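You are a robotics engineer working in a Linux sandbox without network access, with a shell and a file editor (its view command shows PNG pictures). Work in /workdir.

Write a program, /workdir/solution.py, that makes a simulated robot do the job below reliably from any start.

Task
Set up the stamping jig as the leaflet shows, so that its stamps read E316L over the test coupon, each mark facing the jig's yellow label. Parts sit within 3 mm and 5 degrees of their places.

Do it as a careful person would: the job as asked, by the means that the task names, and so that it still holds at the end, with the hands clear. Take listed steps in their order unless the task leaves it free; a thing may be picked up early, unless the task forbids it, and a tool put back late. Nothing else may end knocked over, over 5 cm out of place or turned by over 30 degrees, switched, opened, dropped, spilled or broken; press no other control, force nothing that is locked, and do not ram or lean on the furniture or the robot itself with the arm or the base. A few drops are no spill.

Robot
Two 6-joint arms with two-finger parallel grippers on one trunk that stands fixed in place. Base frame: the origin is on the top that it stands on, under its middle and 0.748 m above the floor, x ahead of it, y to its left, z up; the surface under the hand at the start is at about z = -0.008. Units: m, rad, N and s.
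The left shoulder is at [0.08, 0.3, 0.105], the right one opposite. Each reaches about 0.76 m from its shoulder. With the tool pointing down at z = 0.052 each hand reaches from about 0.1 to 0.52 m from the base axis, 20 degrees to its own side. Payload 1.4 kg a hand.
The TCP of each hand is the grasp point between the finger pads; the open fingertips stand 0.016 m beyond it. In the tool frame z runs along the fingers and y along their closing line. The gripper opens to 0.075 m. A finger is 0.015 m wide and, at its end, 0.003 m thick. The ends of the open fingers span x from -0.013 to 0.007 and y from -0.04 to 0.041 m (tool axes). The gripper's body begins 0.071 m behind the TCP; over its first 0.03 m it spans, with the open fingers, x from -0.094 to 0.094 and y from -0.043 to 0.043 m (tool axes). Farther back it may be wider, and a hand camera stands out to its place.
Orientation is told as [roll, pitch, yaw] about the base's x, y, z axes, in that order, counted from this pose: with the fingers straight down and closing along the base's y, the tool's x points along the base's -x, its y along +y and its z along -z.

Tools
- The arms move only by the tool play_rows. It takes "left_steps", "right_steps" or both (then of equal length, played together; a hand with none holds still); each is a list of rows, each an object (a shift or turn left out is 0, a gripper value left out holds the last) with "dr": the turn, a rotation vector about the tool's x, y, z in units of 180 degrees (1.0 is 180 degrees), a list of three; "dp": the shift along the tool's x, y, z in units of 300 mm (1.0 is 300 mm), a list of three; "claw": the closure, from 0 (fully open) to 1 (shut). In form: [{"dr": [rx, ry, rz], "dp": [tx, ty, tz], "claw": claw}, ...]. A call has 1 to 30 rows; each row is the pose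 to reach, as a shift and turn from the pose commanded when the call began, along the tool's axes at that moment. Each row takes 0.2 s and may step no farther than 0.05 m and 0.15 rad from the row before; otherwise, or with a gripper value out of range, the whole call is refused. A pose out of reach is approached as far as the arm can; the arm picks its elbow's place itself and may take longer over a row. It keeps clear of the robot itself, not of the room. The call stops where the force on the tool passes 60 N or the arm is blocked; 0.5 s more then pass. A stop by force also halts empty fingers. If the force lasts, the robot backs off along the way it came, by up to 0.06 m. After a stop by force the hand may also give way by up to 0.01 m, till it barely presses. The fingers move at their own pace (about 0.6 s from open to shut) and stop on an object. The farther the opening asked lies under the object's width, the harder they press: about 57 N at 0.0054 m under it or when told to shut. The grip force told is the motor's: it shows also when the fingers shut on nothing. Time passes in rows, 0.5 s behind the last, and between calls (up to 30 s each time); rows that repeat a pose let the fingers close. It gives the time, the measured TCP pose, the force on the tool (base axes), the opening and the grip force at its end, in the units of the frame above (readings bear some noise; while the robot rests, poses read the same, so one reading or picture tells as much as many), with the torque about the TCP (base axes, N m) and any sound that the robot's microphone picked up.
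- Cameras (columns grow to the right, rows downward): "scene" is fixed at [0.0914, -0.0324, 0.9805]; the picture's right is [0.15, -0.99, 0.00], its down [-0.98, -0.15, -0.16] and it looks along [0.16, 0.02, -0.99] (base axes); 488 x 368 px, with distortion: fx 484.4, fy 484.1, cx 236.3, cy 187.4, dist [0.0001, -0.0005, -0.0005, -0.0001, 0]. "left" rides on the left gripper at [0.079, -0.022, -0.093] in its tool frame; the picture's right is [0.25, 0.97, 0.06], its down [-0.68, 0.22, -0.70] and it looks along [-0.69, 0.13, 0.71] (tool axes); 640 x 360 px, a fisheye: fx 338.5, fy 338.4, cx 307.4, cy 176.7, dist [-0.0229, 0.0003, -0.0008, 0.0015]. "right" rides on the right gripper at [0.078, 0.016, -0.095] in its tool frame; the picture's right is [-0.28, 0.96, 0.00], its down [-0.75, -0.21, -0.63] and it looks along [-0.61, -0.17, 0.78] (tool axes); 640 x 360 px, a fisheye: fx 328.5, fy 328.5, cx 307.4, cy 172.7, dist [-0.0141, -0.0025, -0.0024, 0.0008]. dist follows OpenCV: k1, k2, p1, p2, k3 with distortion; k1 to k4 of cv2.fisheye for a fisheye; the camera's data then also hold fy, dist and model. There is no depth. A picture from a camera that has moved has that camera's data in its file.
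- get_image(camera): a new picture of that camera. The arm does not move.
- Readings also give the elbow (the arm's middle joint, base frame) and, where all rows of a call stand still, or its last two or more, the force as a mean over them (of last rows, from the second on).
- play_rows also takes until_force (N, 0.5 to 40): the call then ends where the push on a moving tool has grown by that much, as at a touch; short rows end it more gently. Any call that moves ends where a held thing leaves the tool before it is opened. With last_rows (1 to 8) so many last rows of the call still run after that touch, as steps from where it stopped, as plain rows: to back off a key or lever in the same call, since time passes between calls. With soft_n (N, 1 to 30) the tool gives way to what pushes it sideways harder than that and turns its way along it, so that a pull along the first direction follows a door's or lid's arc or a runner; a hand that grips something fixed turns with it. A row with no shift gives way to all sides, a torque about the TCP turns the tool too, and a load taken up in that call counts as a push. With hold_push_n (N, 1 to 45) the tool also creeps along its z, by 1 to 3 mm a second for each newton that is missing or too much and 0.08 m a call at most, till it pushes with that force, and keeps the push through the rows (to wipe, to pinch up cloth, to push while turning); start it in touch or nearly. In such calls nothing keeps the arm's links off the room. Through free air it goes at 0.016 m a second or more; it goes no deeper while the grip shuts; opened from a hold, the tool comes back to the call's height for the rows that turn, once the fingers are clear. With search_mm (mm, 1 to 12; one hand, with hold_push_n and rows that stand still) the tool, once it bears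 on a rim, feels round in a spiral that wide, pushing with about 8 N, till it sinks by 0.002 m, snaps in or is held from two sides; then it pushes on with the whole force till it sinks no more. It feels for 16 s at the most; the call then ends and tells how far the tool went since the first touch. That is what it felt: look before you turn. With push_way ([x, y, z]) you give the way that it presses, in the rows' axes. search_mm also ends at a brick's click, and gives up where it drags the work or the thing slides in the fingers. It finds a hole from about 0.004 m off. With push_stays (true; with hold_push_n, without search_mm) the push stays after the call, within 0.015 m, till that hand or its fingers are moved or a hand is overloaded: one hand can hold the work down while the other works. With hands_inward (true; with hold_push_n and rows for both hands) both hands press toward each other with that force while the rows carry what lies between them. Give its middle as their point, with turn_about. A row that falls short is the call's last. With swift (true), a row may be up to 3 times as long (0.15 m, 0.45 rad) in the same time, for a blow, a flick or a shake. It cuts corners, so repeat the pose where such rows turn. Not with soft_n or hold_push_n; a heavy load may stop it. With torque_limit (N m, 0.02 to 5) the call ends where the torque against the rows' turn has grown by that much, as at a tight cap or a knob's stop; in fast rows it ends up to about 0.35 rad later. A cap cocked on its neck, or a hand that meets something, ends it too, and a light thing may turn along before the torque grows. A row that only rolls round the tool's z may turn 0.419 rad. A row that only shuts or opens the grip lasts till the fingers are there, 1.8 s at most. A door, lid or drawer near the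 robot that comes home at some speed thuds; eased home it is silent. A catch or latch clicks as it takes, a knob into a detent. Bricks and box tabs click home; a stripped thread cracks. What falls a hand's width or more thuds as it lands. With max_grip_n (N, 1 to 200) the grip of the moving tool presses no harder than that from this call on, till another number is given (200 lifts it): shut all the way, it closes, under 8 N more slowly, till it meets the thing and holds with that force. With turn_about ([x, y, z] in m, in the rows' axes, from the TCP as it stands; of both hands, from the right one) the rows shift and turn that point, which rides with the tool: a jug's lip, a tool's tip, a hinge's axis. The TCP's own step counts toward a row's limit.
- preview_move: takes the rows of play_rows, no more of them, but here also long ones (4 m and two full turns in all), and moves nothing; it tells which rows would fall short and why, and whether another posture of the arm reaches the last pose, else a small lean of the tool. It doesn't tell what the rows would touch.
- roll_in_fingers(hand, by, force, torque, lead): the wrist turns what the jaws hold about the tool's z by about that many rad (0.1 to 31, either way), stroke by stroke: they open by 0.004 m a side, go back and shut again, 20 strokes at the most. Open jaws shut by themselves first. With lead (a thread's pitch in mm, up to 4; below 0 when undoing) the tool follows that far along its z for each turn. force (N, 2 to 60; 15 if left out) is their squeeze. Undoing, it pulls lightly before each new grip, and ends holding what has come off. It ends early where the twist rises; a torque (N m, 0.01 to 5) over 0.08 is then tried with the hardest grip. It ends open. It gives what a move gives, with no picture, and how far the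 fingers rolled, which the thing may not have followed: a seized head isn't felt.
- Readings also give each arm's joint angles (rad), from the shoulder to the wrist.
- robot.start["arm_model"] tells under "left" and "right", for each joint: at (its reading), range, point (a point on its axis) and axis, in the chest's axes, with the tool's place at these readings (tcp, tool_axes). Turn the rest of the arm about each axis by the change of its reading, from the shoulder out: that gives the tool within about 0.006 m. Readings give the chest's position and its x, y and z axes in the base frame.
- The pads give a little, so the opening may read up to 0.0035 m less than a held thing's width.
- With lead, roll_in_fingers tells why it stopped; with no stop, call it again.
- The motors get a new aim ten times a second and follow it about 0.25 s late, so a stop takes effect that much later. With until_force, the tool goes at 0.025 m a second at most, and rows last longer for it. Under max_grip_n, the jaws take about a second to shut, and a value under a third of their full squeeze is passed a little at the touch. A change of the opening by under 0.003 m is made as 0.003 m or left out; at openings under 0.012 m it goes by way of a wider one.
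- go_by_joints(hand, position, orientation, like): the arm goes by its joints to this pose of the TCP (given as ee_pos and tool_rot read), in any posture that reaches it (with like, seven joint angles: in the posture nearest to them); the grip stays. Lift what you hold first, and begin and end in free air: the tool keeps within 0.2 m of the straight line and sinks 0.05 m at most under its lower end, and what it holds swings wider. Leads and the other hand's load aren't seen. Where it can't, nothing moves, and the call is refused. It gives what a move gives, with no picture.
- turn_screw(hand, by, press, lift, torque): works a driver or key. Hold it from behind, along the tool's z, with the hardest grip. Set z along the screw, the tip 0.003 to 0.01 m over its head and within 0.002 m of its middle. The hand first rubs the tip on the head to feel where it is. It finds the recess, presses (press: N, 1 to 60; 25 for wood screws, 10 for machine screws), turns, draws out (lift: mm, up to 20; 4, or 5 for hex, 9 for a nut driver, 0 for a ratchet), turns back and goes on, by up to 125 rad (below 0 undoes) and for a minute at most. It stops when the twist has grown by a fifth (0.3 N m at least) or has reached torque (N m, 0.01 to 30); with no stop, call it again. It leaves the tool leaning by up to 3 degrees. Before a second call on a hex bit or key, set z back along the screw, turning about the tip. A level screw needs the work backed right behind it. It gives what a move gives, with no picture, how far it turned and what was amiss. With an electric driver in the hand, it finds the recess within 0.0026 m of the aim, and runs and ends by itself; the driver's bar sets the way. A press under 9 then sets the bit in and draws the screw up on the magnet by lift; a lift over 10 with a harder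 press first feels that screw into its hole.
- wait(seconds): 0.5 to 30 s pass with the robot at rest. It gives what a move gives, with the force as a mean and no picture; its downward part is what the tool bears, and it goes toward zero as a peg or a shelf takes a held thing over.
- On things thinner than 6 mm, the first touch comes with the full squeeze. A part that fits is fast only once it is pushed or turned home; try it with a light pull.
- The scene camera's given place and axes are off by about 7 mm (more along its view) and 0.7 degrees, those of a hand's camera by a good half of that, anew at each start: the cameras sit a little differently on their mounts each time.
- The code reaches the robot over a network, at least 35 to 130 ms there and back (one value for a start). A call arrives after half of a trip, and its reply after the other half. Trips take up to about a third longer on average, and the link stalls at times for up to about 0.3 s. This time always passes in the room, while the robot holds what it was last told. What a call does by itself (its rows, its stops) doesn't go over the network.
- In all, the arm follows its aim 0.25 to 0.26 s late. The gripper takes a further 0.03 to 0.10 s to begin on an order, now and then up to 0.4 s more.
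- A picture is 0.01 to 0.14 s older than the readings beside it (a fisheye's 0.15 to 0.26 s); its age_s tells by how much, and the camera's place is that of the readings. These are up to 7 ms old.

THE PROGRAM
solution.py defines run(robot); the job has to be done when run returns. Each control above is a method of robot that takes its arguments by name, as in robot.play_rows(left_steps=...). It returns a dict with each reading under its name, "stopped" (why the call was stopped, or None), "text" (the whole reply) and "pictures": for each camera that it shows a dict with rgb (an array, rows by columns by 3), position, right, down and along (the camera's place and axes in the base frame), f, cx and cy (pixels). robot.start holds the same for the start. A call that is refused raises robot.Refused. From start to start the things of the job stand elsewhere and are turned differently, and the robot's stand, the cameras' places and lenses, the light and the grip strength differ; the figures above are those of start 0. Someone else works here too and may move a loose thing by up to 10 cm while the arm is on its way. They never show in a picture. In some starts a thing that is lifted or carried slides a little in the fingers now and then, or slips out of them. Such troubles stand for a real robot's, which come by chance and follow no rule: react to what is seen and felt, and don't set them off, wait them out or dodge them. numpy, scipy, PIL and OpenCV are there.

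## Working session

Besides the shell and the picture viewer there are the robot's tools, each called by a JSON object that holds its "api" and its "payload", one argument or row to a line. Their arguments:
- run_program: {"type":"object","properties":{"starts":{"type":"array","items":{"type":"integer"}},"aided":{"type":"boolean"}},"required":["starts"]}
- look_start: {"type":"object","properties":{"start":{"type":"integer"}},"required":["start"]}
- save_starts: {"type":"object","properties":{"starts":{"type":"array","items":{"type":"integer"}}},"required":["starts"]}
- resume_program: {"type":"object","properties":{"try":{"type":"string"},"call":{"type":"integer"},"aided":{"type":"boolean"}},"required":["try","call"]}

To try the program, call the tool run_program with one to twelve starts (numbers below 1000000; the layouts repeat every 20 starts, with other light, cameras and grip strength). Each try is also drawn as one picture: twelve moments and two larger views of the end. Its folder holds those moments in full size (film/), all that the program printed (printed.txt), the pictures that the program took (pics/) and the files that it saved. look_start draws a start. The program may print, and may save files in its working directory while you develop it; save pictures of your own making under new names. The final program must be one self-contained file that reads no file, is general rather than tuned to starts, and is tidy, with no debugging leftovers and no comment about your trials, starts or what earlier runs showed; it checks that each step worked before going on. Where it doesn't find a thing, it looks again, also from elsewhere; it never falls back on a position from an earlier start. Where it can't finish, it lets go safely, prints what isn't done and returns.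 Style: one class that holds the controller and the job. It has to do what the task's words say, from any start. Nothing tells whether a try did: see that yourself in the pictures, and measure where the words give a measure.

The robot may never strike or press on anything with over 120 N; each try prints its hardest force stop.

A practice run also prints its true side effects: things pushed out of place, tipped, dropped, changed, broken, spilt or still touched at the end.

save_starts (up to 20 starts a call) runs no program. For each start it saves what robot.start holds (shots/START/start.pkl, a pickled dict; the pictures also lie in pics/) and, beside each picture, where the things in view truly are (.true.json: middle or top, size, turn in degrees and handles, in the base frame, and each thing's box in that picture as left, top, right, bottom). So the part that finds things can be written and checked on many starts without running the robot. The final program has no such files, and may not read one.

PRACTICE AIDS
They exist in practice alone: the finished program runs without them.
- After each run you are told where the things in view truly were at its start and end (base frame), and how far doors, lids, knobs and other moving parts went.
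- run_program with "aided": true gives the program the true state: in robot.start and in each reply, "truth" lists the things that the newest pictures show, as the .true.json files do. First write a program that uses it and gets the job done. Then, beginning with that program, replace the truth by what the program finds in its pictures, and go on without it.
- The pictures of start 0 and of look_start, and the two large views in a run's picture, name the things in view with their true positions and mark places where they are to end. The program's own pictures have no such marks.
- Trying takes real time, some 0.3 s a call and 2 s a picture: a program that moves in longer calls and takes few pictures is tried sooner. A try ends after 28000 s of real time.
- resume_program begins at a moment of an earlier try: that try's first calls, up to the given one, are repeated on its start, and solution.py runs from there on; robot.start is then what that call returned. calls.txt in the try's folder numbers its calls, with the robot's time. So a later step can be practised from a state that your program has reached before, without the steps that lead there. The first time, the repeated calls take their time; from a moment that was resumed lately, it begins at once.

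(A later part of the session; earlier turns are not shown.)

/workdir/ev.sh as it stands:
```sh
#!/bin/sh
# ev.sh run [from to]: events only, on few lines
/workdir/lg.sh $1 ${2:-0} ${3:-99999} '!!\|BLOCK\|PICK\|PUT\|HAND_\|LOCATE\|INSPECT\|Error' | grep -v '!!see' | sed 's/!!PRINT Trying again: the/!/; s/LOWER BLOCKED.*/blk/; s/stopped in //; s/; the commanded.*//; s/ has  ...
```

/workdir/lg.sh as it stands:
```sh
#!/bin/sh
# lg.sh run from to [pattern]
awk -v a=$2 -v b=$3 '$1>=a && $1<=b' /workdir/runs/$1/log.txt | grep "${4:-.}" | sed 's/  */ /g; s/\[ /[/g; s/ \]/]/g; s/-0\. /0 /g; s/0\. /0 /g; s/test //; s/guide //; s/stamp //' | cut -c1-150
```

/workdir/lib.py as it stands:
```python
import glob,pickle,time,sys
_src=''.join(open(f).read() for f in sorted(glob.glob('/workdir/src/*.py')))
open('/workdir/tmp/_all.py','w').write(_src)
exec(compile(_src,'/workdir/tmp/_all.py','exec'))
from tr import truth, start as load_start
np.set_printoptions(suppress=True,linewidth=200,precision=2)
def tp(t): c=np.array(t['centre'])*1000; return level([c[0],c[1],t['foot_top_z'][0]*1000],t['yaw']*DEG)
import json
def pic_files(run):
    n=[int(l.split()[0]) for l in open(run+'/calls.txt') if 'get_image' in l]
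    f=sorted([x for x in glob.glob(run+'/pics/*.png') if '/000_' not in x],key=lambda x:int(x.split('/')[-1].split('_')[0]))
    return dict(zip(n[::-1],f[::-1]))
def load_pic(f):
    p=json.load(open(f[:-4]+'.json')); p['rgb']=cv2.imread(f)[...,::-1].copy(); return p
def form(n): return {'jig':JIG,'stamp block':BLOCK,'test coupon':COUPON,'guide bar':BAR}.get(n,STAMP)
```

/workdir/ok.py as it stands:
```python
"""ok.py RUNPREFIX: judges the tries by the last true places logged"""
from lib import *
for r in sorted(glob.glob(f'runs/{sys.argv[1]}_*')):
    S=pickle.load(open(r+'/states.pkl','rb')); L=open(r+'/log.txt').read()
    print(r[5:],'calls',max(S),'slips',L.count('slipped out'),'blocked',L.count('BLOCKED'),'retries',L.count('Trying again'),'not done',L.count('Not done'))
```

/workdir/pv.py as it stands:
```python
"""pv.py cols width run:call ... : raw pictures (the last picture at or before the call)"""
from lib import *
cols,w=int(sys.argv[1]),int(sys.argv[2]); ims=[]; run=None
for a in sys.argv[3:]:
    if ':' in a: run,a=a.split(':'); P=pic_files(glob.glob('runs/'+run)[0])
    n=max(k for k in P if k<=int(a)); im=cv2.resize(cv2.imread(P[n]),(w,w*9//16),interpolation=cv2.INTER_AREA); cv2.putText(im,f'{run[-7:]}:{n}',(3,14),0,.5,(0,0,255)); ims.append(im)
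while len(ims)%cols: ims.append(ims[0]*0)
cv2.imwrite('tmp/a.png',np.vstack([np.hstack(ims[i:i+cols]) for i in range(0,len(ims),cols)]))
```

{"api": "run_program", "payload": {
  "starts": [70,73,75,76,77,78]
}}

```text
start 70: the program ran to its end; ended at 930 s after 446 calls; force stops 0; side effects: none; picture: runs/029_start70/film.png
truly, at the start (base frame, m): stamping jig base middle [0.298, 0.032, 0.034], turned -176.0 degrees; test coupon middle [0.261, 0.196, 0.025], turned 114.0 degrees; guide bar middle [0.316, 0.226, 0.03], turned 113.0 degrees; green stamp middle [0.313, -0.263, 0.046], turned 86.0 degrees; white stamp middle [0.319, -0.168, 0.046], turned 85.0 degrees; blue stamp middle [0.239, -0.258, 0.046], turned 86.0 degrees; yellow stamp middle [0.242, -0.21, 0.046], turned 180.0 degrees; red stamp middle [0.249, -0.115, 0.046], turned 86.0 degrees; pink stamp middle [0.316, -0.215, 0.046], turned -94.0 degrees; turntable base middle [0.487, 0.4, 0.049], turned -134.0 degrees; guide board middle [0.282, 0.202, 0.01], turned -85.0 degrees; stamp block middle [0.281, -0.189, 0.016], turned -94.0 degrees; orange stamp middle [0.323, -0.121, 0.046], turned -94.0 degrees; purple stamp middle [0.246, -0.163, 0.046], turned -94.0 degrees; leaflet middle [0.56, -0.062, 0.132], turned -87.0 degrees; blanket middle [0.265, 0.61, 0.021], its own corners [[0.183, 0.601, 0.003], [0.29, 0.545, 0.001], [0.357, 0.522, 0.001], [0.314, 0.702, 0.001]], 18% lying open
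truly, at the end (base frame, m): stamping jig base middle [0.298, 0.032, 0.034], turned -176.0 degrees; test coupon middle [0.298, 0.032, 0.035], turned -177.0 degrees; guide bar middle [0.298, 0.032, 0.051], turned -176.0 degrees; green stamp middle [0.277, 0.031, 0.082], turned -177.0 degrees; white stamp middle [0.256, 0.03, 0.082], turned -176.0 degrees; blue stamp middle [0.319, 0.033, 0.082], turned -176.0 degrees; yellow stamp middle [0.298, 0.032, 0.082], turned -176.0 degrees; red stamp middle [0.34, 0.035, 0.082], turned -176.0 degrees; pink stamp middle [0.316, -0.216, 0.046], turned -91.0 degrees; guide board middle [0.283, 0.202, 0.01], turned -85.0 degrees; blanket middle [0.265, 0.61, 0.021], its own corners [[0.183, 0.601, 0.003], [0.29, 0.545, 0.001], [0.357, 0.522, 0.001], [0.314, 0.702, 0.001]], 18% lying open; purple stamp middle [0.246, -0.163, 0.046], turned -94.0 degrees; stamp block middle [0.281, -0.189, 0.016], turned -94.0 degrees; turntable base middle [0.487, 0.4, 0.049], turned -134.0 degrees; orange stamp middle [0.323, -0.121, 0.046], turned -94.0 degrees

start 73: the program ran to its end; ended at 901 s after 422 calls; force stops 0; side effects: none; picture: runs/029_start73/film.png
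truly, at the start (base frame, m): stamping jig base middle [0.292, 0.054, 0.034], turned 25.0 degrees; test coupon middle [0.239, 0.249, 0.026], turned -80.0 degrees; guide bar middle [0.295, 0.264, 0.032], turned 107.0 degrees; green stamp middle [0.281, -0.232, 0.046], turned 91.0 degrees; white stamp middle [0.353, -0.135, 0.046], turned 86.0 degrees; blue stamp middle [0.355, -0.231, 0.046], turned 91.0 degrees; yellow stamp middle [0.28, -0.184, 0.046], turned 91.0 degrees; red stamp middle [0.278, -0.089, 0.046], turned 91.0 degrees; pink stamp middle [0.354, -0.183, 0.046], turned -89.0 degrees; guide board middle [0.276, 0.256, 0.01], turned -80.0 degrees; turntable base middle [0.432, 0.429, 0.043], turned -56.0 degrees; stamp block middle [0.316, -0.16, 0.016], turned -89.0 degrees; purple stamp middle [0.279, -0.137, 0.046], turned -89.0 degrees; orange stamp middle [0.352, -0.088, 0.046], turned -89.0 degrees; leaflet middle [0.59, 0.111, 0.132], turned -90.0 degrees; blanket middle [0.301, 0.657, 0.021], its own corners [[0.219, 0.649, 0.003], [0.326, 0.592, 0.001], [0.392, 0.568, 0.001], [0.351, 0.748, 0.001]], 18% lying open
truly, at the end (base frame, m): stamping jig base middle [0.292, 0.054, 0.034], turned 25.0 degrees; test coupon middle [0.292, 0.054, 0.035], turned -155.0 degrees; guide bar middle [0.292, 0.054, 0.052], turned 25.0 degrees; green stamp middle [0.311, 0.062, 0.082], turned 25.0 degrees; white stamp middle [0.33, 0.072, 0.082], turned 25.0 degrees; blue stamp middle [0.273, 0.045, 0.082], turned 27.0 degrees; yellow stamp middle [0.292, 0.054, 0.082], turned 25.0 degrees; red stamp middle [0.254, 0.036, 0.082], turned 25.0 degrees; guide board middle [0.276, 0.256, 0.01], turned -80.0 degrees; turntable base middle [0.432, 0.429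, 0.043], turned -56.0 degrees; pink stamp middle [0.354, -0.183, 0.046], turned -89.0 degrees; purple stamp middle [0.279, -0.137, 0.046], turned -89.0 degrees; stamp block middle [0.316, -0.16, 0.016], turned -89.0 degrees; blanket middle [0.301, 0.657, 0.021], its own corners [[0.219, 0.649, 0.003], [0.326, 0.592, 0.001], [0.392, 0.568, 0.001], [0.351, 0.748, 0.001]], 18% lying open; orange stamp middle [0.352, -0.088, 0.046], turned -89.0 degrees

start 75: the program crashed; ended at 2556 s after 1200 calls; force stops 0; side effects: none; picture: runs/029_start75/film.png
truly, at the start (base frame, m): stamping jig base middle [0.251, 0.091, 0.025], turned 142.0 degrees; test coupon middle [0.24, 0.296, 0.018], turned 92.0 degrees; guide bar middle [0.32, 0.277, 0.023], turned 92.0 degrees; green stamp middle [0.304, -0.133, 0.036], turned 110.0 degrees; white stamp middle [0.355, -0.074, 0.036], turned 107.0 degrees; blue stamp middle [0.279, -0.052, 0.036], turned 107.0 degrees; yellow stamp middle [0.379, -0.155, 0.036], turned -69.0 degrees; red stamp middle [0.316, -0.174, 0.036], turned 102.0 degrees; leaflet middle [0.545, 0.208, 0.127], turned -77.0 degrees; guide board middle [0.271, 0.296, 0.004], turned -91.0 degrees; pink stamp middle [0.367, -0.115, 0.036], turned -73.0 degrees; stamp block middle [0.329, -0.104, 0.008], turned -73.0 degrees; turntable base middle [0.409, 0.508, 0.043], turned -86.0 degrees; purple stamp middle [0.292, -0.093, 0.036], turned -73.0 degrees; orange stamp middle [0.342, -0.034, 0.036], turned -73.0 degrees
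truly, at the end (base frame, m): stamping jig base middle [0.251, 0.091, 0.025], turned 142.0 degrees; test coupon middle [0.251, 0.091, 0.025], turned -38.0 degrees; guide bar middle [0.252, 0.091, 0.04], turned -38.0 degrees; green stamp middle [0.303, -0.133, 0.036], turned 110.0 degrees; white stamp middle [0.312, -0.268, 0.032], turned 63.0 degrees; blue stamp middle [0.279, -0.053, 0.036], turned 107.0 degrees; yellow stamp middle [0.237, 0.102, 0.068], turned 142.0 degrees; red stamp middle [0.281, 0.067, 0.068], turned 142.0 degrees; guide board middle [0.271, 0.296, 0.004], turned -91.0 degrees; orange stamp middle [0.342, -0.034, 0.036], turned -73.0 degrees; purple stamp middle [0.291, -0.093, 0.036], turned -73.0 degrees; stamp block middle [0.328, -0.104, 0.008], turned -73.0 degrees; pink stamp middle [0.366, -0.115, 0.036], turned -73.0 degrees; leaflet middle [0.568, 0.216, 0.127], turned -76.0 degrees; turntable base middle [0.409, 0.508, 0.043], turned -86.0 degrees
call cap

start 76: the program ran to its end; ended at 1035 s after 491 calls; force stops 0; side effects: none; picture: runs/029_start76/film.png
truly, at the start (base frame, m): stamping jig base middle [0.288, 0.133, 0.032], turned -166.0 degrees; test coupon middle [0.215, 0.309, 0.022], turned 106.0 degrees; guide bar middle [0.266, 0.337, 0.027], turned 107.0 degrees; green stamp middle [0.303, -0.062, 0.044], turned 107.0 degrees; white stamp middle [0.317, -0.107, 0.044], turned 107.0 degrees; blue stamp middle [0.275, 0.028, 0.044], turned 107.0 degrees; yellow stamp middle [0.359, 0.005, 0.044], turned 107.0 degrees; red stamp middle [0.387, -0.085, 0.044], turned 107.0 degrees; leaflet middle [0.554, 0.172, 0.13], turned -69.0 degrees; orange stamp middle [0.345, 0.05, 0.044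], turned -73.0 degrees; guide board middle [0.24, 0.329, 0.007], turned -69.0 degrees; pink stamp middle [0.373, -0.04, 0.044], turned -73.0 degrees; purple stamp middle [0.289, -0.017, 0.044], turned -73.0 degrees; stamp block middle [0.331, -0.028, 0.013], turned -73.0 degrees; turntable base middle [0.31, 0.617, 0.041], turned -64.0 degrees
truly, at the end (base frame, m): stamping jig base middle [0.288, 0.133, 0.032], turned -166.0 degrees; test coupon middle [0.287, 0.133, 0.032], turned -167.0 degrees; guide bar middle [0.288, 0.133, 0.049], turned 14.0 degrees; green stamp middle [0.267, 0.128, 0.079], turned -166.0 degrees; white stamp middle [0.247, 0.123, 0.079], turned -166.0 degrees; blue stamp middle [0.308, 0.138, 0.079], turned -166.0 degrees; yellow stamp middle [0.288, 0.133, 0.079], turned -166.0 degrees; red stamp middle [0.328, 0.143, 0.079], turned -166.0 degrees; guide board middle [0.24, 0.329, 0.007], turned -69.0 degrees; turntable base middle [0.31, 0.617, 0.041], turned -64.0 degrees; orange stamp middle [0.345, 0.05, 0.044], turned -73.0 degrees; leaflet middle [0.554, 0.172, 0.13], turned -69.0 degrees; purple stamp middle [0.289, -0.017, 0.044], turned -73.0 degrees; pink stamp middle [0.373, -0.04, 0.044], turned -73.0 degrees; blanket middle [0.122, 0.755, 0.019], its own corners [[0.044, 0.728, 0.001], [0.161, 0.697, -0.002], [0.231, 0.689, -0.001], [0.15, 0.855, -0.002]], 18% lying open; stamp block middle [0.331, -0.028, 0.013], turned -73.0 degrees

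start 77: the program ran to its end; ended at 994 s after 491 calls; force stops 0; side effects: none; picture: runs/029_start77/film.png
truly, at the start (base frame, m): stamping jig base middle [0.312, 0.017, 0.028], turned 17.0 degrees; test coupon middle [0.269, 0.193, 0.019], turned 93.0 degrees; guide bar middle [0.347, 0.19, 0.025], turned 89.0 degrees; green stamp middle [0.267, -0.135, 0.04], turned 74.0 degrees; white stamp middle [0.238, -0.274, 0.04], turned 78.0 degrees; blue stamp middle [0.31, -0.289, 0.04], turned 85.0 degrees; yellow stamp middle [0.248, -0.227, 0.04], turned -15.0 degrees; red stamp middle [0.329, -0.196, 0.04], turned -107.0 degrees; pink stamp middle [0.32, -0.242, 0.04], turned -102.0 degrees; guide board middle [0.31, 0.196, 0.004], turned -87.0 degrees; orange stamp middle [0.339, -0.15, 0.04], turned -102.0 degrees; stamp block middle [0.289, -0.212, 0.01], turned -102.0 degrees; turntable base middle [0.533, 0.345, 0.043], turned -148.0 degrees; purple stamp middle [0.258, -0.181, 0.04], turned -102.0 degrees; blanket middle [0.333, 0.586, 0.016], its own corners [[0.25, 0.585, -0.003], [0.352, 0.52, -0.005], [0.417, 0.491, -0.005], [0.389, 0.673, -0.005]], 18% lying open; leaflet middle [0.575, 0.001, 0.127], turned -101.0 degrees
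truly, at the end (base frame, m): stamping jig base middle [0.312, 0.017, 0.028], turned 17.0 degrees; test coupon middle [0.312, 0.017, 0.029], turned -163.0 degrees; guide bar middle [0.312, 0.017, 0.046], turned -163.0 degrees; green stamp middle [0.332, 0.023, 0.076], turned 17.0 degrees; white stamp middle [0.352, 0.029, 0.076], turned 17.0 degrees; blue stamp middle [0.292, 0.011, 0.076], turned 17.0 degrees; yellow stamp middle [0.312, 0.017, 0.076], turned 17.0 degrees; red stamp middle [0.272, 0.005, 0.076], turned 18.0 degrees; pink stamp middle [0.32, -0.243, 0.04], turned -102.0 degrees; stamp block middle [0.289, -0.212, 0.01], turned -102.0 degrees; purple stamp middle [0.258, -0.181, 0.04], turned -102.0 degrees; blanket middle [0.333, 0.586, 0.016], its own corners [[0.25, 0.585, -0.003], [0.352, 0.52, -0.005], [0.417, 0.491, -0.005], [0.389, 0.673, -0.005]], 18% lying open; guide board middle [0.31, 0.196, 0.004], turned -87.0 degrees; orange stamp middle [0.339, -0.15, 0.04], turned -102.0 degrees; turntable base middle [0.533, 0.345, 0.043], turned -148.0 degrees

start 78: the program ran to its end; ended at 1431 s after 685 calls; force stops 0; side effects: none; picture: runs/029_start78/film.png
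truly, at the start (base frame, m): stamping jig base middle [0.304, 0.059, 0.029], turned -43.0 degrees; test coupon middle [0.269, 0.279, 0.021], turned -139.0 degrees; guide bar middle [0.364, 0.249, 0.029], turned 100.0 degrees; green stamp middle [0.322, -0.119, 0.041], turned 94.0 degrees; white stamp middle [0.256, -0.168, 0.041], turned 94.0 degrees; blue stamp middle [0.26, -0.212, 0.041], turned 94.0 degrees; yellow stamp middle [0.328, -0.207, 0.041], turned 94.0 degrees; red stamp middle [0.25, -0.08, 0.041], turned 94.0 degrees; guide board middle [0.313, 0.269, 0.008], turned -93.0 degrees; pink stamp middle [0.325, -0.163, 0.041], turned -86.0 degrees; stamp block middle [0.289, -0.144, 0.012], turned -86.0 degrees; turntable base middle [0.541, 0.43, 0.041], turned -113.0 degrees; purple stamp middle [0.253, -0.124, 0.041], turned -86.0 degrees; orange stamp middle [0.319, -0.075, 0.041], turned -86.0 degrees; leaflet middle [0.55, 0.003, 0.13], turned -105.0 degrees; blanket middle [0.341, 0.673, 0.019], its own corners [[0.259, 0.672, 0.001], [0.361, 0.607, -0.002], [0.425, 0.578, -0.001], [0.398, 0.76, -0.002]], 18% lying open
truly, at the end (base frame, m): stamping jig base middle [0.304, 0.059, 0.029], turned -43.0 degrees; test coupon middle [0.304, 0.058, 0.03], turned 138.0 degrees; guide bar middle [0.304, 0.059, 0.046], turned 138.0 degrees; green stamp middle [0.319, 0.046, 0.074], turned -41.0 degrees; white stamp middle [0.333, 0.032, 0.074], turned -43.0 degrees; blue stamp middle [0.29, 0.072, 0.074], turned -43.0 degrees; yellow stamp middle [0.304, 0.059, 0.074], turned -42.0 degrees; red stamp middle [0.275, 0.085, 0.074], turned -43.0 degrees; guide board middle [0.313, 0.269, 0.008], turned -93.0 degrees; pink stamp middle [0.325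, -0.163, 0.041], turned -86.0 degrees; purple stamp middle [0.253, -0.124, 0.041], turned -86.0 degrees; stamp block middle [0.289, -0.144, 0.012], turned -86.0 degrees; blanket middle [0.341, 0.673, 0.019], its own corners [[0.259, 0.672, 0.001], [0.361, 0.607, -0.002], [0.425, 0.578, -0.001], [0.398, 0.76, -0.002]], 18% lying open; turntable base middle [0.541, 0.43, 0.041], turned -113.0 degrees; orange stamp middle [0.319, -0.075, 0.041], turned -86.0 degrees
```

```bash
cd /workdir && python3 ok.py 029; ./ev.sh 029_start75 0 1300 9000
```

```text
029_start70 calls 444 slips 0 blocked 3 retries 4 not done 0
029_start73 calls 420 slips 0 blocked 0 retries 7 not done 0
029_start75 calls 1197 slips 6 blocked 0 retries 29 not done 0
029_start76 calls 489 slips 0 blocked 0 retries 8 not done 0
029_start77 calls 489 slips 0 blocked 0 retries 9 not done 0
029_start78 calls 683 slips 0 blocked 0 retries 16 not done 0
 6 LOCATE jig| 47 LOCATE block| 66 LOCATE bar| 75 LOCATE coupon| 82 !!MOVED coupon 59 7| 82 PICK coupon| 86 ! coupon is not where it was.| 86 LOCATE coupon| 94 PICK coupon| 108 PUT coupon pocket| 127 PICK bar| 143 !!MOVED jig 92 0| 143 PUT bar pins| 147 ! jig is not where it was.| 147 LOCATE jig| 170 PUT bar pins| 193 PICK 3| 205 !!MOVED jig 96 -11| 205 PUT 3 hole 1| 210 ! jig is not where it was.| 210 LOCATE jig| 239 !!MOVED jig 53 0| 239 PUT 3 hole 1| 242 ! jig is not where it was.| 242 LOCATE jig| 252 PUT 3 slot 7| 281 PICK E| 296 PUT E hole 0| 327 !!MOVED block 32 21| 327 PICK 1| 331 ! block is not where it was.| 331 LOCATE block| 338 PICK 1| 355 !!MOVED jig 45 0| 355 PUT 1 hole 2| 357 STOP row 12 (right hand): the held thing left the tool| 357 ! 1.| 357 LOCATE 1| 380 PICK 1| 397 STOP row 7 (right hand): the held thing left the tool| 397 ! 1.| 397 LOCATE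 1| 410 PICK 1| 425 HAND_OVER| 445 HAND_OVER| 462 HAND_OVER| 479 !!MOVED jig 20 0| 479 PUT 1 hole 2| 482 ! jig is not where it was.| 482 LOCATE jig| 489 PUT 1 hole 3| 507 INSPECT| 519 PICK L| 539 PUT L hole 4| 564 !!PRINT Trying again: something is in the way of the right hand.| 565 !!MOVED block 31 0| 565 PUT L slot 4| 565 ! block can't be looked at.| 566 !!MOVED block 25 12| 566 PUT L slot 0| 570 ! block is not where it was.| 570 LOCATE block| 577 PUT L slot 0| 580 ! L does not show in the fingers.| 581 PUT L slot 2| 584 ! L does not show in the fingers.| 585 !!MOVED block 38 0| 585 PUT L slot 2| 588 ! block is not where it was.| 588 LOCATE block| 595 PUT L slot 4| 598 ! L does not show in the fingers.| 599 PUT L slot 4| 602 ! L does not show in the fingers.| 603 PUT L slot 0| 605 STOP row 9 (right hand): the held thing left the tool| 605 !!SOUND heard: thud, thud| 605 ! L.| 605 LOCATE L| 629 PICK L| 643 HAND_OVER| 645 STOP row 8 (right hand): the held thing left the tool| 645 !!SOUND heard: thud| 645 ! L.| 645 LOCATE L| 658 PICK L| 673 HAND_OVER| 693 PUT L slot 2| 698 ! block is not where it was.| 698 LOCATE block| 706 PUT L slot 2| 709 STOP row 12 (left hand): the held thing left the tool| 709 !!SOUND heard: thud| 709 ! L.| 709 LOCATE L| 725 PICK L| 752 ! L was missed.| 752 LOCATE L| 764 PICK L| 819 STOP as far as the arm can: row 1 (row 1: the arm can't take that pose from this posture; short by 0.0 m | 819 ! L was missed.| 819 LOCATE L| 833 PICK L| 854 HAND_OVER| 872 PUT L slot 2| 902 INSPECT| 917 PICK L| 937 PUT L hole 4| 963 !!PRINT Trying again: something is in the way of the right hand.| 964 PUT L slot 4| 968 ! L does not show in the fingers.| 969 PUT L slot 0| 994 !!MOVED block 61 0| 994 PICK L| 997 ! block is not where it was.| 997 LOCATE block|1004 PICK L|1029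 PUT L hole 4|1051 !!PRINT Trying again: something is in the way of the right hand.|1052 !!MOVED block 65 7|1052 PUT L slot 2|1056 ! block is not where it was.|1056 LOCATE block|1063 !!MOVED block 68 -17|1063 PUT L slot 0|1065 STOP row 14 (right hand): the held thing left the tool|1065 !!SOUND heard: thud|1065 ! L.|1065 LOCATE L|1151 PICK L|1176 ! L was missed.|1176 LOCATE L|
```

View /workdir/runs/029_start75/film.png

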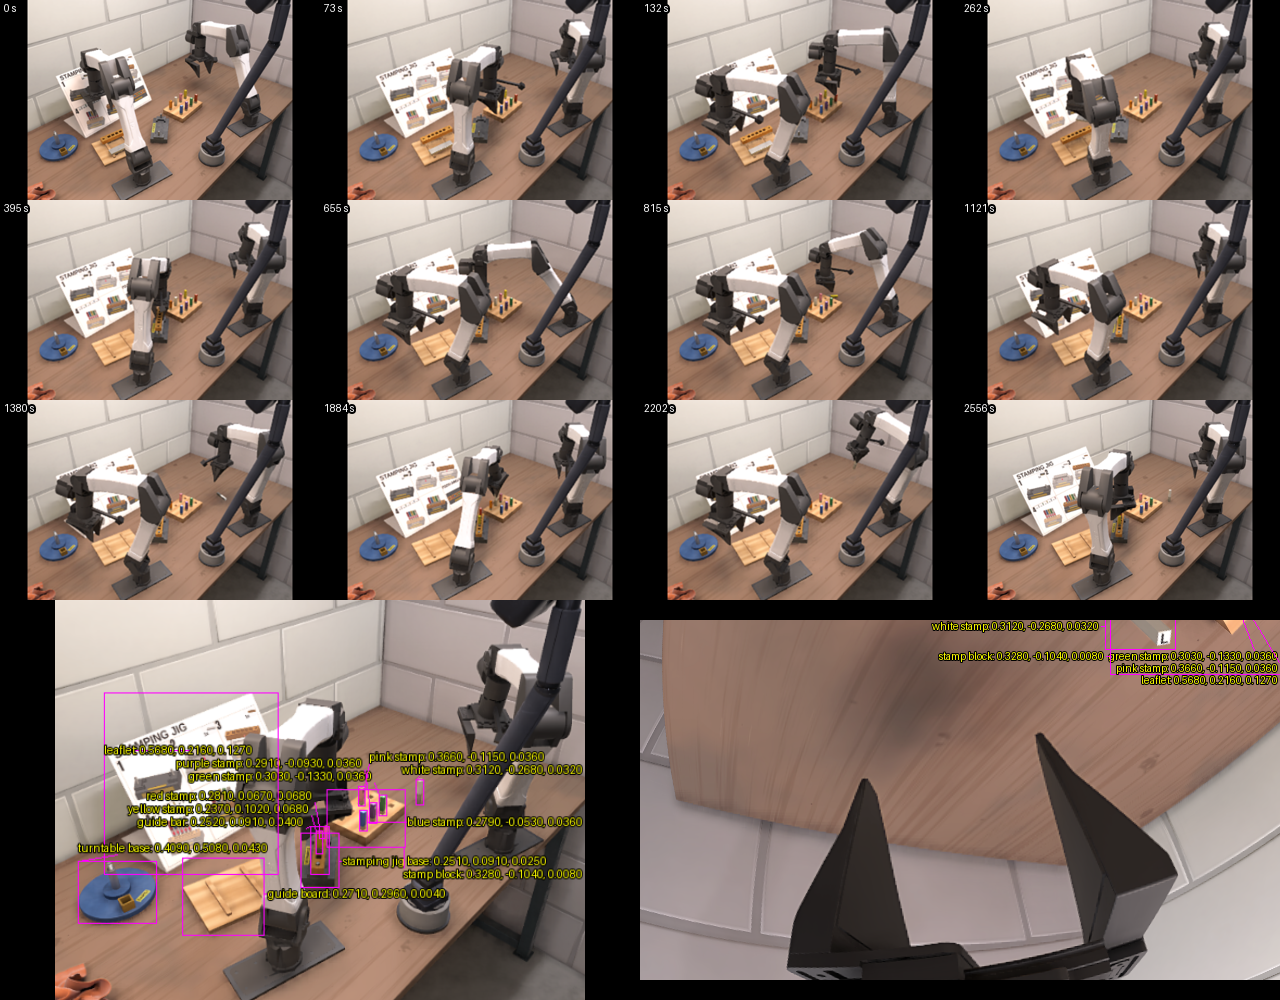

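```bash
cd /workdir && ./lg.sh 029_start75 519 606 | grep -v "other hand" | cut -c1-200 | head -90; python3 pv.py 3 520 029_start75:539 543 546 570 580 598 941 945 968
```

```text
 519 PICK L
 524 see block 0.39 0.39 [1.2 -0.2 2. -0.1 0.2 -0.]
 524 seat L 0.29 [-0.6 -0.3 0 -1. 0.3 -2.2] 
 527 see block 0.32 0.33 [2.1 0.8 0.3 0.1 -0.3 0.1]
 527 seat L 0.26 [-0.2 -0.1 0.2 -0.4 -0.6 1.1] 
 529 settle None 2 [-1.5 -0.4 -3.7 1.5 1.1 2.8] -> [-1. -1.1 0 0.4 0.2 0.5] droop [1. -1. -1. -1. 0 -2.] [5. 9. 7. 7. 7. 5.]
 531 see block 0.29 [-0.5 0.5 0.3 -0.1 0 -0.5]
 531 seat L 0.34 [-0.3 0.2 0.2 -0.6 -0.4 -3.8] 
 535 settle None 4 [-1.8 -1.7 -0.7 -1.8 -0.1 -4.8] -> [0.1 0 0.4 -0.7 0.3 0.3] droop [0 -1. 0 2. -2. -5.] [5. 10 8. 7. 6. 5.]
 538 load [0.27, 0.31] [-0.4 0.1 0 0.1 -0.1 -0.1] foot [-0.5 0 0.] open 10.6
 538 plan L ('right', 3.3, 'hole 4', 0, 'tilt', -20, 'k', 0) 0.0
 539 PUT L hole 4
 543 see jig 0.33 0.34 [-2. -0.7 -0.3 -0.7 -0.5 -0.4]
 543 seat bar 0.33 [0.2 0.1 0.1 0 0 0.1] 
 543 load [0.36, 0.38] [0.4 0 -0.4 -0.1 0 0.1] foot [0.4 0.1 -0.4] open 10.6
 545 see jig 0.38 0.38 [-0.9 1.5 1.1 0.5 0 0.5]
 545 seat bar 0.35 [0.1 0 0.1 0 0 0.] 
 545 load [0.22, 0.28] [0.3 -0.3 3. 0.5 -0.5 -0.1] foot [-0.2 -0.8 3.2] open 10.6
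 549 settle None 3 [-0.3 2. 3.6 0.1 0 0.4] -> [-0.2 -0.5 -1. 0.2 0.1 0.7] droop [-1. -4. -1. -6. 2. -1.] [5. 10 8. 7. 6. 6.]
 550 see jig 0.35 [1.2 0.8 0.2 0 0 0.6]
 550 seat bar 0.36 [0.2 0.1 0.1 0 0 -0.1] 
 550 load [0.15, 0.25] [11.1 0 28.7 -0.4 -0.6 0.1] foot [10.5 0.4 28.8] open 10.6
 558 settle None 8 [-2.1 -0.9 -31.8 0.6 -0.5 0.2] -> [-0.5 -0.4 -0.2 -0.7 -1.1 -1.6] droop [-1. -5. 1. -5. 0 -1.] [5. 11. 8. 8. 7. 6.]
 559 see jig 0.33 [0 -0.3 -0.8 0 0.1 -0.2]
 559 seat bar 0.28 [0.1 -0.1 0.1 0 0 -0.1] 
 559 load [0.14, 0.26] [14. -0.5 32.8 0.6 0 -0.1] foot [14. -1.4 32.8] open 10.6
 564 !!PRINT Trying again: something is in the way of the right hand.
 564 plan L ('right', 11.5, 'slot 4', 3, 'tilt', -18, 'k', 0) 0.5
 565 !!MOVED block 31 0
 565 PUT L slot 4
 565 !!PRINT Trying again: the block can't be looked at.
 565 plan L ('right', 11.5, 'slot 0', 0, 'tilt', -18, 'k', -1) 0.6
 566 !!MOVED block 25 12
 566 PUT L slot 0
 570 !!see block 0.09 0.42 [-7.8 -54.1 -0.8 0.1 0.3 -12.1]
 570 !!PRINT Trying again: the block is not where it was.
 570 LOCATE block
 573 recognise block [0.42, 0.41, 0.27, 0.42, 0.41, 0.22, 0.28, 0.22, 0.23, 0.17, 0.19] [331. -112.9 -9.1 -0.4 -0.1 104.7]
 576 recognise block [0.42, 0.18, 0.17, 0.17, 0.19, 0.22, 0.25, 0.22, 0.22, 0.15, 0.19] [330.4 -114.1 -9.4 -0.1 0.6 105.]
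 576 plan L ('right', 11.5, 'slot 0', 0, 'tilt', -18, 'k', -1) 0.6
 577 PUT L slot 0
 580 see block 0.42 0.42 [-0.2 0.1 -1.6 0 0 -0.]
 580 ?load [0.08, 0.13] [0 0 0 0 0 0.] foot [0 0 0.] open 10.6
 580 ?load [0.08, 0.19] [0 0 0 0 0 0.] foot [0 0 0.] open 10.6
 580 !!PRINT Trying again: the L does not show in the fingers.
 580 plan L ('right', 11.5, 'slot 2', 0, 'tilt', -18, 'k', -1) 0.6
 581 PUT L slot 2
 584 see block 0.45 0.45 [1.6 -1.2 0.7 -0.2 -0.2 -0.2]
 584 ?load [0.09, 0.09] [0 0 0 0 0 0.] foot [0 0 0.] open 10.6
 584 ?load [0.09, 0.14] [0 0 0 0 0 0.] foot [0 0 0.] open 10.6
 584 !!PRINT Trying again: the L does not show in the fingers.
 584 plan L ('right', 12.4, 'slot 2', 1, 'tilt', -18, 'k', -1) 0.6
 585 !!MOVED block 38 0
 585 PUT L slot 2
 588 !!see block 0.39 0.41 [22.7 -28.1 1.5 0.3 0.2 0.1]
 588 !!PRINT Trying again: the block is not where it was.
 588 LOCATE block
 591 recognise block [0.42, 0.42, 0.19, 0.1, 0.42, 0.23, 0.28, 0.21, 0.24, 0.17, 0.2] [331.9 -112.6 -9.8 -0.4 0 104.6]
 594 recognise block [0.42, 0.17, 0.13, 0.13, 0.14, 0.21, 0.25, 0.22, 0.23, 0.15, 0.19] [331.3 -114.6 -9.5 -0.4 0.6 104.9]
 594 plan L ('right', 12.4, 'slot 4', 0, 'tilt', -18, 'k', 0) 0.6
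 595 PUT L slot 4
 598 see block 0.38 0.38 [-1.5 0.8 0.4 -0.1 -0.2 -0.2]
 598 ?load [0.08, 0.12] [0 0 0 0 0 0.] foot [0 0 0.] open 10.6
 598 ?load [0.08, 0.2] [0 0 0 0 0 0.] foot [0 0 0.] open 10.6
 598 !!PRINT Trying again: the L does not show in the fingers.
 598 plan L ('right', 13.0, 'slot 4', 3, 'tilt', -18, 'k', 0) 0.6
 599 PUT L slot 4
 602 see block 0.4 0.4 [-0.2 0 0.6 0 0.1 0.]
 602 ?load [0.09, 0.09] [0 0 0 0 0 -0.] foot [0 0 0.] open 10.6
 602 ?load [0.09, 0.16] [0 0 0 0 0 -0.] foot [0 0 0.] open 10.6
 602 !!PRINT Trying again: the L does not show in the fingers.
 602 plan L ('right', 13.0, 'slot 0', 0, 'tilt', -18, 'k', -1) 0.6
 603 PUT L slot 0
 605 !!STOP play_rows stopped in row 9 (right hand): the held thing left the tool; the commanded pose is now the measured one
 605 !!SOUND heard: thud, thud
 605 !!PRINT Trying again: the L has slipped out of the fingers.
 605 LOCATE L
 605 FIND_STAMP L
```

View /workdir/tmp/a.png

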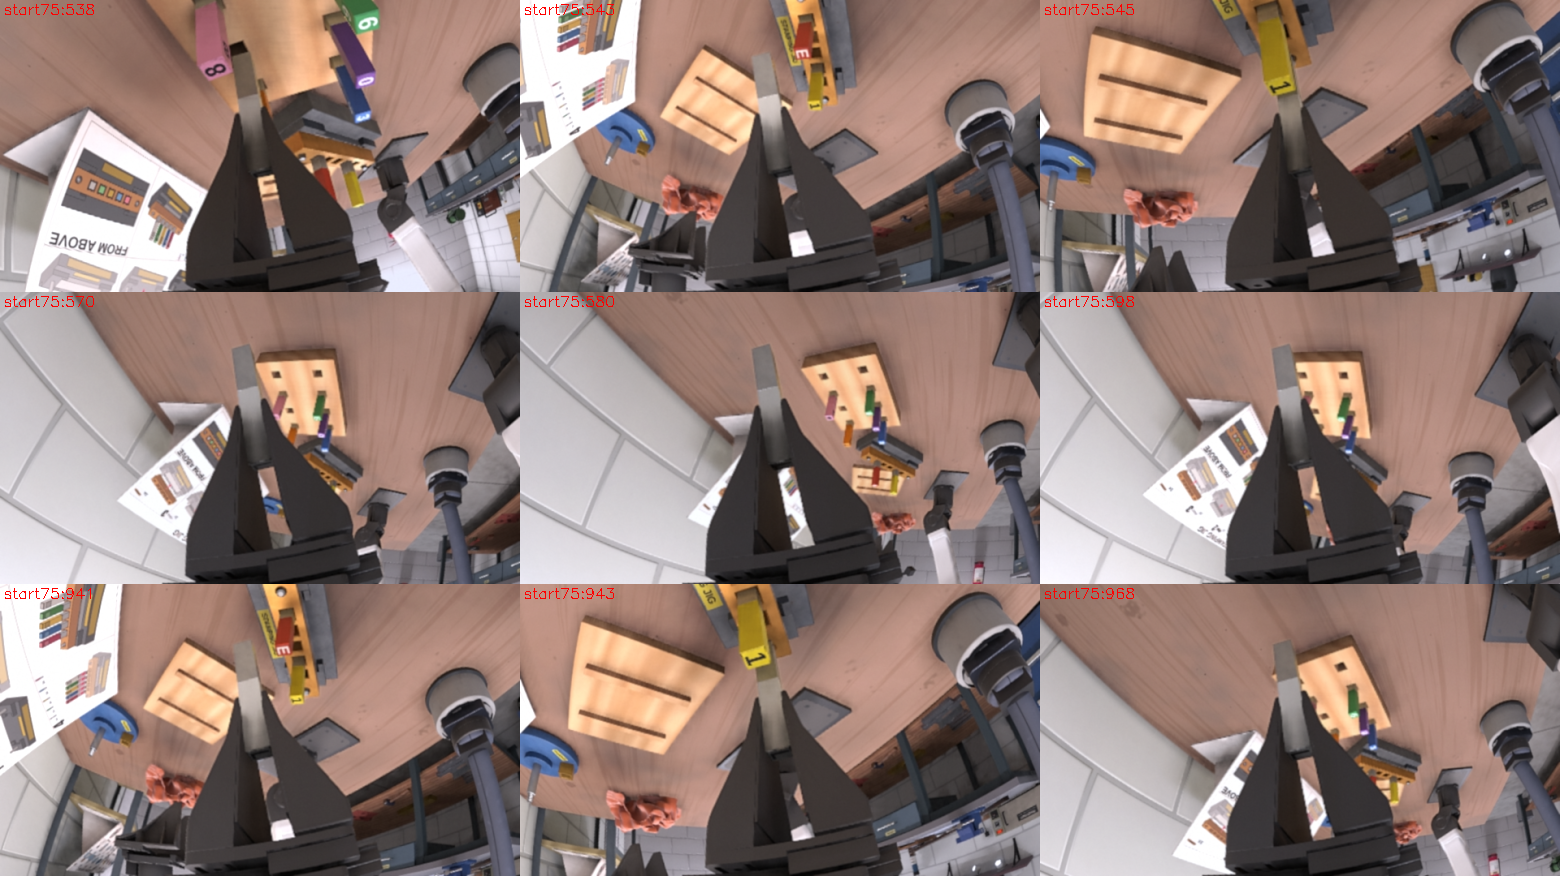

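```bash
cd /workdir && for f in t34.py t35.py t36.py t37.py ov.py; do echo "=== $f"; cat $f; done; sed -n 60,120p devwrap.py
```

```text
=== t34.py
import glob,re,sys,numpy as np
for f in sorted(sum([glob.glob(f'runs/{a}*/log.txt') for a in sys.argv[1:]],[])):
    out=[]; what=''
    for l in open(f):
        w=l.split()
        if w[1] in('PICK','PUT','HAND_OVER'): what=w[1][:3]+(w[3][:3] if len(w)>3 else '')
        if w[1]=='load':
            v=[np.array(x.replace(',',' ').replace('None','0').split(),float) for x in re.findall(r'\[([^\]]*)\]',l)]
            if np.linalg.norm(v[2])>2.5: out.append(f'{w[0]} {what} {v[0][0]}/{v[0][1]} a{v[1][4]:.0f} x{v[2][0]:.0f} z{v[2][2]:.0f}')
    if out: print(f[5:-8],' | '.join(out[:5]))
=== t35.py
import sys
def rd(f): return [x.split() for x in open(f).read().split('\n')[0].split('|') if x.strip()]
A={(r[0],r[1]):r for r in rd(sys.argv[1])}; B={(r[0],r[1]):r for r in rd(sys.argv[2])}
for n,D in (('a',A),('b',B)):
    good=[r for r in D.values() if int(r[7])<16]; bad=[r for r in D.values() if int(r[7])>=16]
    print(n,'good',len(good),'accepted',sum(float(r[4])>=.1 and float(r[5])>=.2 for r in good),'lowest',sorted(float(r[4]) for r in good)[:8],sorted(float(r[5]) for r in good)[:8],'bad>=.07',sum(float(r[4])>=.07 for r in bad),'bad>=.1',sorted((float(r[4]),float(r[5])) for r in bad if float(r[4])>=.1))
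for k in A:
    if k in B and (int(A[k][7])<16)!=(int(B[k][7])<16): print(*A[k],'->',*B[k][4:])
=== t36.py
from t10 import *
from multiprocessing import Pool
box = (-5.87, -5.87, 0.0), (5.87, 5.87, 79.7)
OLD=shape(box_edges(*box) + square(0, 0, SHANK, 5.87), [box], length=4.0); NEW=Record(edges=STAMP.edges,rims=STAMP.rims)
def one(run):
    S=pickle.load(open(run+'/states.pkl','rb')); P=pic_files(run); out=[]; neg=[]
    for l in open(run+'/log.txt'):
        w=l.split()
        if w[1] in('seat','?seat') and w[2]=='stamp':
            n=int(w[0]); r=[]; q=[]
            j,(v,),st=job_for([S[n]],[P[n]],w[3]); j.calibrated=True
            if not st.socket: continue
            try: j.see(v,st.socket.holder)
            except RuntimeError: continue
            seat,sock=st.seat,st.socket
            free=[s for s in j.free_sockets(st) if s.holder is sock.holder and s is not sock]
            for F in (OLD,NEW):
                STAMP.edges,STAMP.rims=F.edges,F.rims; st.seat=seat; f=j.see_seated(v,st,'CHECK' in l); e=untwist(inv(sock.seat)@st.seat)
                r.append([f.score if f else 0,norm(e[:2]),abs(e[2]),norm(e[3:5])/DEG,abs(e[5])/DEG,j.sits(st),'CHECK' in l])
                if free:
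                    g=make_thing('ghost',STAMP,STAMP_SIZE,socket=min(free,key=lambda s:norm((s.seat-sock.seat)[:3,3]))); f=j.see_seated(v,g,'CHECK' in l); q.append(f.score if f else 0)
            out.append(r); q and neg.append(q)
    return out,neg
R=Pool(2).map(one,sorted(glob.glob('runs/025*')+glob.glob('runs/027*')))
A=np.concatenate([r[0] for r in R]); N=np.concatenate([r[1] for r in R])
for chk in(0,1):
  B=A[A[:,0,6]==chk]
  for i in(0,1): print(chk,'old' if i==0 else 'new',len(B),'unseen',(B[:,i,0]==0).sum(),'not sitting',(B[:,i,5]==0).sum(),np.percentile(B[:,i,:5],50,axis=0),np.percentile(B[:,i,1:5],97,axis=0))
print('ghosts',len(N),(N>0).sum(0),(N>.25).sum(0))
=== t37.py
from lib import *
for run in sorted(glob.glob('runs/'+sys.argv[1]+'*')):
    S=pickle.load(open(run+'/states.pkl','rb')); on=0
    for l in open(run+'/log.txt'):
        w=l.split()
        if 'PUT guide' in l: on=1
        elif on and w[1]=='load':
            on+=1
            if on==3: s=S[int(w[0])]; e=untwist(inv(s['things'][0][2])@s['things'][3][2]); print(run[-7:],w[0],'hover',e[:3]-[0,0,PIN_TOP*s['scale']],e[3:]/DEG,end=' ')
        elif on==3 and (w[1]=='settle' or '!!' in l): print(' '.join(w[1:])[:60]); on=0
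=== ov.py
"""ov.py run cols zoom id[:name[:raw]] ... : overlays of logged fits, cropped around the named thing"""
from lib import *
run,cols,zoom=sys.argv[1],int(sys.argv[2]),float(sys.argv[3])
run=glob.glob(f'runs/{run}')[0]; F=pickle.load(open(run+'/fits.pkl','rb'))
def form(n): return {'jig':JIG,'stamp block':BLOCK,'test coupon':COUPON,'guide bar':BAR}.get(n,STAMP)
ims=[]; W=1560//cols; H=min(int(360*zoom),440)
for a in sys.argv[4:]:
    i,name,raw=(a.split(':')+['',''])[:3]; f=pic_files(run)[int(i)]; im=cv2.imread(f)
    import json; pic=json.load(open(f[:-4]+'.json')); im=cv2.resize(im,None,fx=zoom,fy=zoom,interpolation=cv2.INTER_CUBIC); c=np.array(im.shape[1::-1])/2
    best={}
    for e in F:
        if int(e[0].split('_')[0])==int(i) and (e[1] not in best or e[5]>best[e[1]][5]): best[e[1]]=e
    for n,e in best.items():
        if name and name not in n: continue
        sh=joined([placed(form(m),P,e[3]) for m,P in e[2]]); pic['rgb']=np.zeros((360,640)); v=Record(picture=pic)
        m,px,sp=visible_edges(v,sh,e[4],e[7])[:3]
        if name and len(px): c=(px.min(0)+px.max(0))/2*zoom
        for p,s in zip(px,sp):
            if not raw: cv2.line(im,*[tuple(int(x) for x in ((p+k*s+.5)*zoom-.5)*16) for k in(-.2,.2)],(0,255,0) if 'stamp ' not in n or 'block' in n else (255,255,0),1,cv2.LINE_AA,4)
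    im=cv2.getRectSubPix(im,(W,H),tuple(map(float,c.round())))[::-1,::-1].copy(); cv2.putText(im,a,(3,14),0,.5,(0,0,255)); ims.append(im)
while len(ims)%cols: ims.append(ims[0]*0)
cv2.imwrite('tmp/a.png',np.vstack([np.hstack(ims[i:i+cols]) for i in range(0,len(ims),cols)]))
        s.log('LOWER','in' if e[2]<.4*s.sock.depth else 'BLOCKED',p.name,b,'->',e,'F',s.last[arm.hand+'_contact_force'][2])
    def turn_in_row(s,st):
        s.quiet=True
        try: return super().turn_in_row(st)
        finally: s.quiet=False
    def fit_fallen(s,views,st,pose,dev):
        f=super().fit_fallen(views,st,pose,dev)
        if len(views)==1: s.log('fallen',dev[0],round(float(f.merit),2),s.d(pose,f.pose))
        return f
    cands=[]
    def recognise_stamp(s,views,st,place):
        f=super().recognise_stamp(views,st,place)
        f and s.log('RECOGNISED',st.name,place,round(float(f.colours),2),round(float(f.merit),2),apply(f.pose,UP*40*s.scale),f.pose[:3,2]*10,f.pose[2,1].round(2)); return f
    def plan_rescue(s,st):
        m=super().plan_rescue(st); s.quiet or s.log('rescue',m and (m.arm.hand,round(float(m.cost),1),m.grasp[2])); return m
    def plan_meeting(s,*a):
        m=super().plan_meeting(*a); s.log('meeting',m and (round(float(m.merit),2),m.grasp[2],m.pose[:3,3])); return m
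    def plan(s,part,**a):
        t=_tm.process_time(); m=super().plan(part,**a)
        if not s.quiet: s.log('plan',part.name,m and (m.arm.hand,round(float(m.cost),1),m.socket.name,int(m.quarter),'tilt',round(math.asin(m.grasp[2,0])/DEG),'k',round(yaw_of(m.grasp@DOWN)/QUARTER)),round(_tm.process_time()-t,1))
        return m
    def survey(s,arm,*a):
        r=super().survey(arm,*a); s.log('calib',round(s.table,1),round(s.scale,3),arm.offsets/DEG); return r
    def finish_log(s):
        for t in s.stamps:
            if t.mark is not None: e=t.evidence/max(t.evidence.max(),1e-9); s.log(t.name,t.socket and t.socket.name,(e[t.mark]*100).round(),round(np.delete(e,t.mark,0).max(),2))
        s.log('cpu',round(_tm.process_time()-s.t0)); _pk.dump(s.fits,open('fits.pkl','wb')); _pk.dump(s.states,open('states.pkl','wb'))
def _wrap(name):
    def m(s,*a,**k):
        s.log(name.upper(),*[x.name for x in a if hasattr(x,'name')]); s.depth+=1
        try: return getattr(StampingJigJob,name)(s,*a,**k)
        finally: s.depth-=1
    if hasattr(StampingJigJob,name): setattr(_Dev,name,m)
for _n in('pick','put','locate','check_seat','put_back','find_stamp','hand_over','take_over','inspect'): _wrap(_n)
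def _main(j): j.run()
def _hook(j,robot,k,kw): return getattr(robot,k)(**kw)
def run(robot):
    global print
    j=_Dev(robot)
    def print(*a): j.log('!!PRINT',*a)
    try: _main(j)
    except Exception as e: j.log(_tb.format_exc()); _b.print('CRASH',repr(e))
    finally: j.finish_log()
```

```bash
cd /workdir && ./lg.sh 029_start75 937 965 | grep  "load\|settle\|!!" | cut -c1-150; ./lg.sh 029_start75 1029 1052 | grep  "load\|settle\|!!" | cut -c1-150; echo; ./lg.sh 029_start75 1065 1200 | grep -v "other hand\|see \|seat \|recognise " | cut -c1-170 | head -60
```

```text
 941 load [0.32, 0.32] [0.1 0.1 0 0.3 0 -0.1] foot [0.1 -0.2 -0.] open 10.6
 943 load [0.28, 0.28] [0 0 0.2 0 -0.1 -0.] foot [-0.1 -0.1 0.2] open 10.6
 946 settle None 2 [-0.1 -0.5 1.4 0 -0.2 0.1] -> [0.2 0 -0.2 0.2 -0.3 0.5] droop [-1. -5. 1. -3. 6. -1.] [6. 16. 10 9. 13. 6.]
 947 load [0.17, 0.24] [6.9 -0.4 24.5 0.2 -1.1 0.1] foot [5.9 -0.6 24.7] open 10.6
 963 !!PRINT Trying again: something is in the way of the right hand.
1033 load [0.28, 0.32] [0.5 0 0.2 0.1 -0.1 -0.] foot [0.4 -0.1 0.2] open 10.6
1035 load [0.12, 0.25] [2.2 -0.1 4.8 0.3 1.1 -0.1] foot [3.3 -0.5 4.5] open 10.6
1043 settle None 7 [-0.3 -1.9 -2.5 -0.1 0.1 0.1] -> [0 0.2 0 0.1 0 0.9] droop [-2. -8. 3. -7. 1. -1.] [5. 14. 10 8. 7. 4.]
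1044 load [0.25, 0.29] [-0.1 -0.1 -0.1 0.1 0 0.] foot [-0.1 -0.2 -0.1] open 10.6
1045 settle None 1 [-1.4 -0.5 0.4 -0.1 -0.1 0.8] -> [0.3 -0.3 0.1 0 -0.5 0.6] droop [-2. -8. 3. -6. 1. -1.] [5. 14. 10 8. 7. 4.]
1046 load [0.26, 0.33] [11.5 -0.2 33.2 0.1 -0.6 0.3] foot [10.8 -0.1 33.4] open 10.6
1051 !!PRINT Trying again: something is in the way of the right hand.
1052 !!MOVED block 65 7

1065 !!STOP play_rows stopped in row 14 (right hand): the held thing left the tool; the commanded pose is now the measured one
1065 !!SOUND heard: thud
1065 !!PRINT Trying again: the L has slipped out of the fingers.
1065 LOCATE L
1065 FIND_STAMP L
1077 RECOGNISED L [294.9 -268.3 16.9] 0.18 0.35 [311. -278. 34.1] [-0.2 0.1 10.] 0.0
1077 FIND_STAMP L
1088 RECOGNISED L [190 -300 16.9] 0.16 0.28 [310.2 -278.2 64.9] [-0.1 -0.2 -10.] -0.02
1088 FIND_STAMP L
1098 RECOGNISED L [330 -150 16.9] 0.08 0.21 [248.1 -6.8 73.7] [8.7 -0.2 -5.] -0.02
1098 FIND_STAMP L
1108 RECOGNISED L [190 -150 16.9] 0.13 0.18 [287. -268.2 52.4] [7.4 -0.7 -6.6] 0.27
1108 FIND_STAMP L
1118 RECOGNISED L [330 0 16.9] 0.35 0.18 [262.5 79.5 69.9] [-3.7 -0.3 9.3] -0.26
1118 FIND_STAMP L
1128 RECOGNISED L [190 0 16.9] 0.25 0.19 [270.8 32.5 35.7] [-8.2 4.4 3.8] -0.17
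1128 FIND_STAMP L
1140 RECOGNISED L [330 150 16.9] 0.42 0.21 [459.2 163. 16.4] [2.2 6.8 -7.] -0.44
1150 RECOGNISED L [459.2 163. 16.4] 0.53 0.24 [466.2 162.3 2.6] [2.2 -9.7 -0.7] 0.05
1150 plan L None 0.0
1150 rescue ('left', 1.0, array([-1. , 0 , 0.3, 34.7]))
1151 PICK L
1154 fallen 2 0.23 [-1.6 -1.3 2.7 0.9 0.5 0.2]
1158 fallen 2 0.1 [0 0 0 0 0 -0.]
1159 settle None 1 [-1.7 1.6 -5.4 -0.1 -0.1 -0.3] -> [-0.6 0.8 -1.6 0 -0.1 -0.1] droop [-5. -3. 6. -2. 2. 3.] [5. 10 8. 8. 6. 6.]
1161 fallen 2 0.1 [0 0 0 0 0 -0.]
1174 settle None 13 [-2.8 -0.4 -16.3 -0.4 -0.6 -0.] -> [-0.2 -1.2 -0.1 0 0.3 0.2] droop [-8. 12. 13. -23. 11. -1.] [5. 11. 8. 10 9. 7.]
1176 !!PRINT Trying again: the L was missed.
1176 LOCATE L
1176 FIND_STAMP L
1187 RECOGNISED L [456.9 196.1 16.9] 0.39 0.23 [478.5 207.2 -4.7] [-2.2 9.7 0.2] 0.02
1187 FIND_STAMP L
1197 RECOGNISED L [330 150 16.9] 0.34 0.22 [231.8 116.3 66.] [0.2 -0.2 10.] 0.0
1200 1 hole 3 [100 -5. 77. -9.] 0.6
1200 8 slot 1 [98. 30 100 31.] 0.44
1200 L None [0 0 0 0.] 0.0
1200 7 slot 3 [74. -4. 100 -8.] 0.67
1200 E hole 0 [100 16. 55. 27.] 0.51
1200 6 slot 5 [100 37. 85. 32.] 0.67
1200 0 slot 6 [100 36. 100 36.] 0.65
1200 3 slot 7 [100 23. 68. 20.] 0.64
1200 cpu 448
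```

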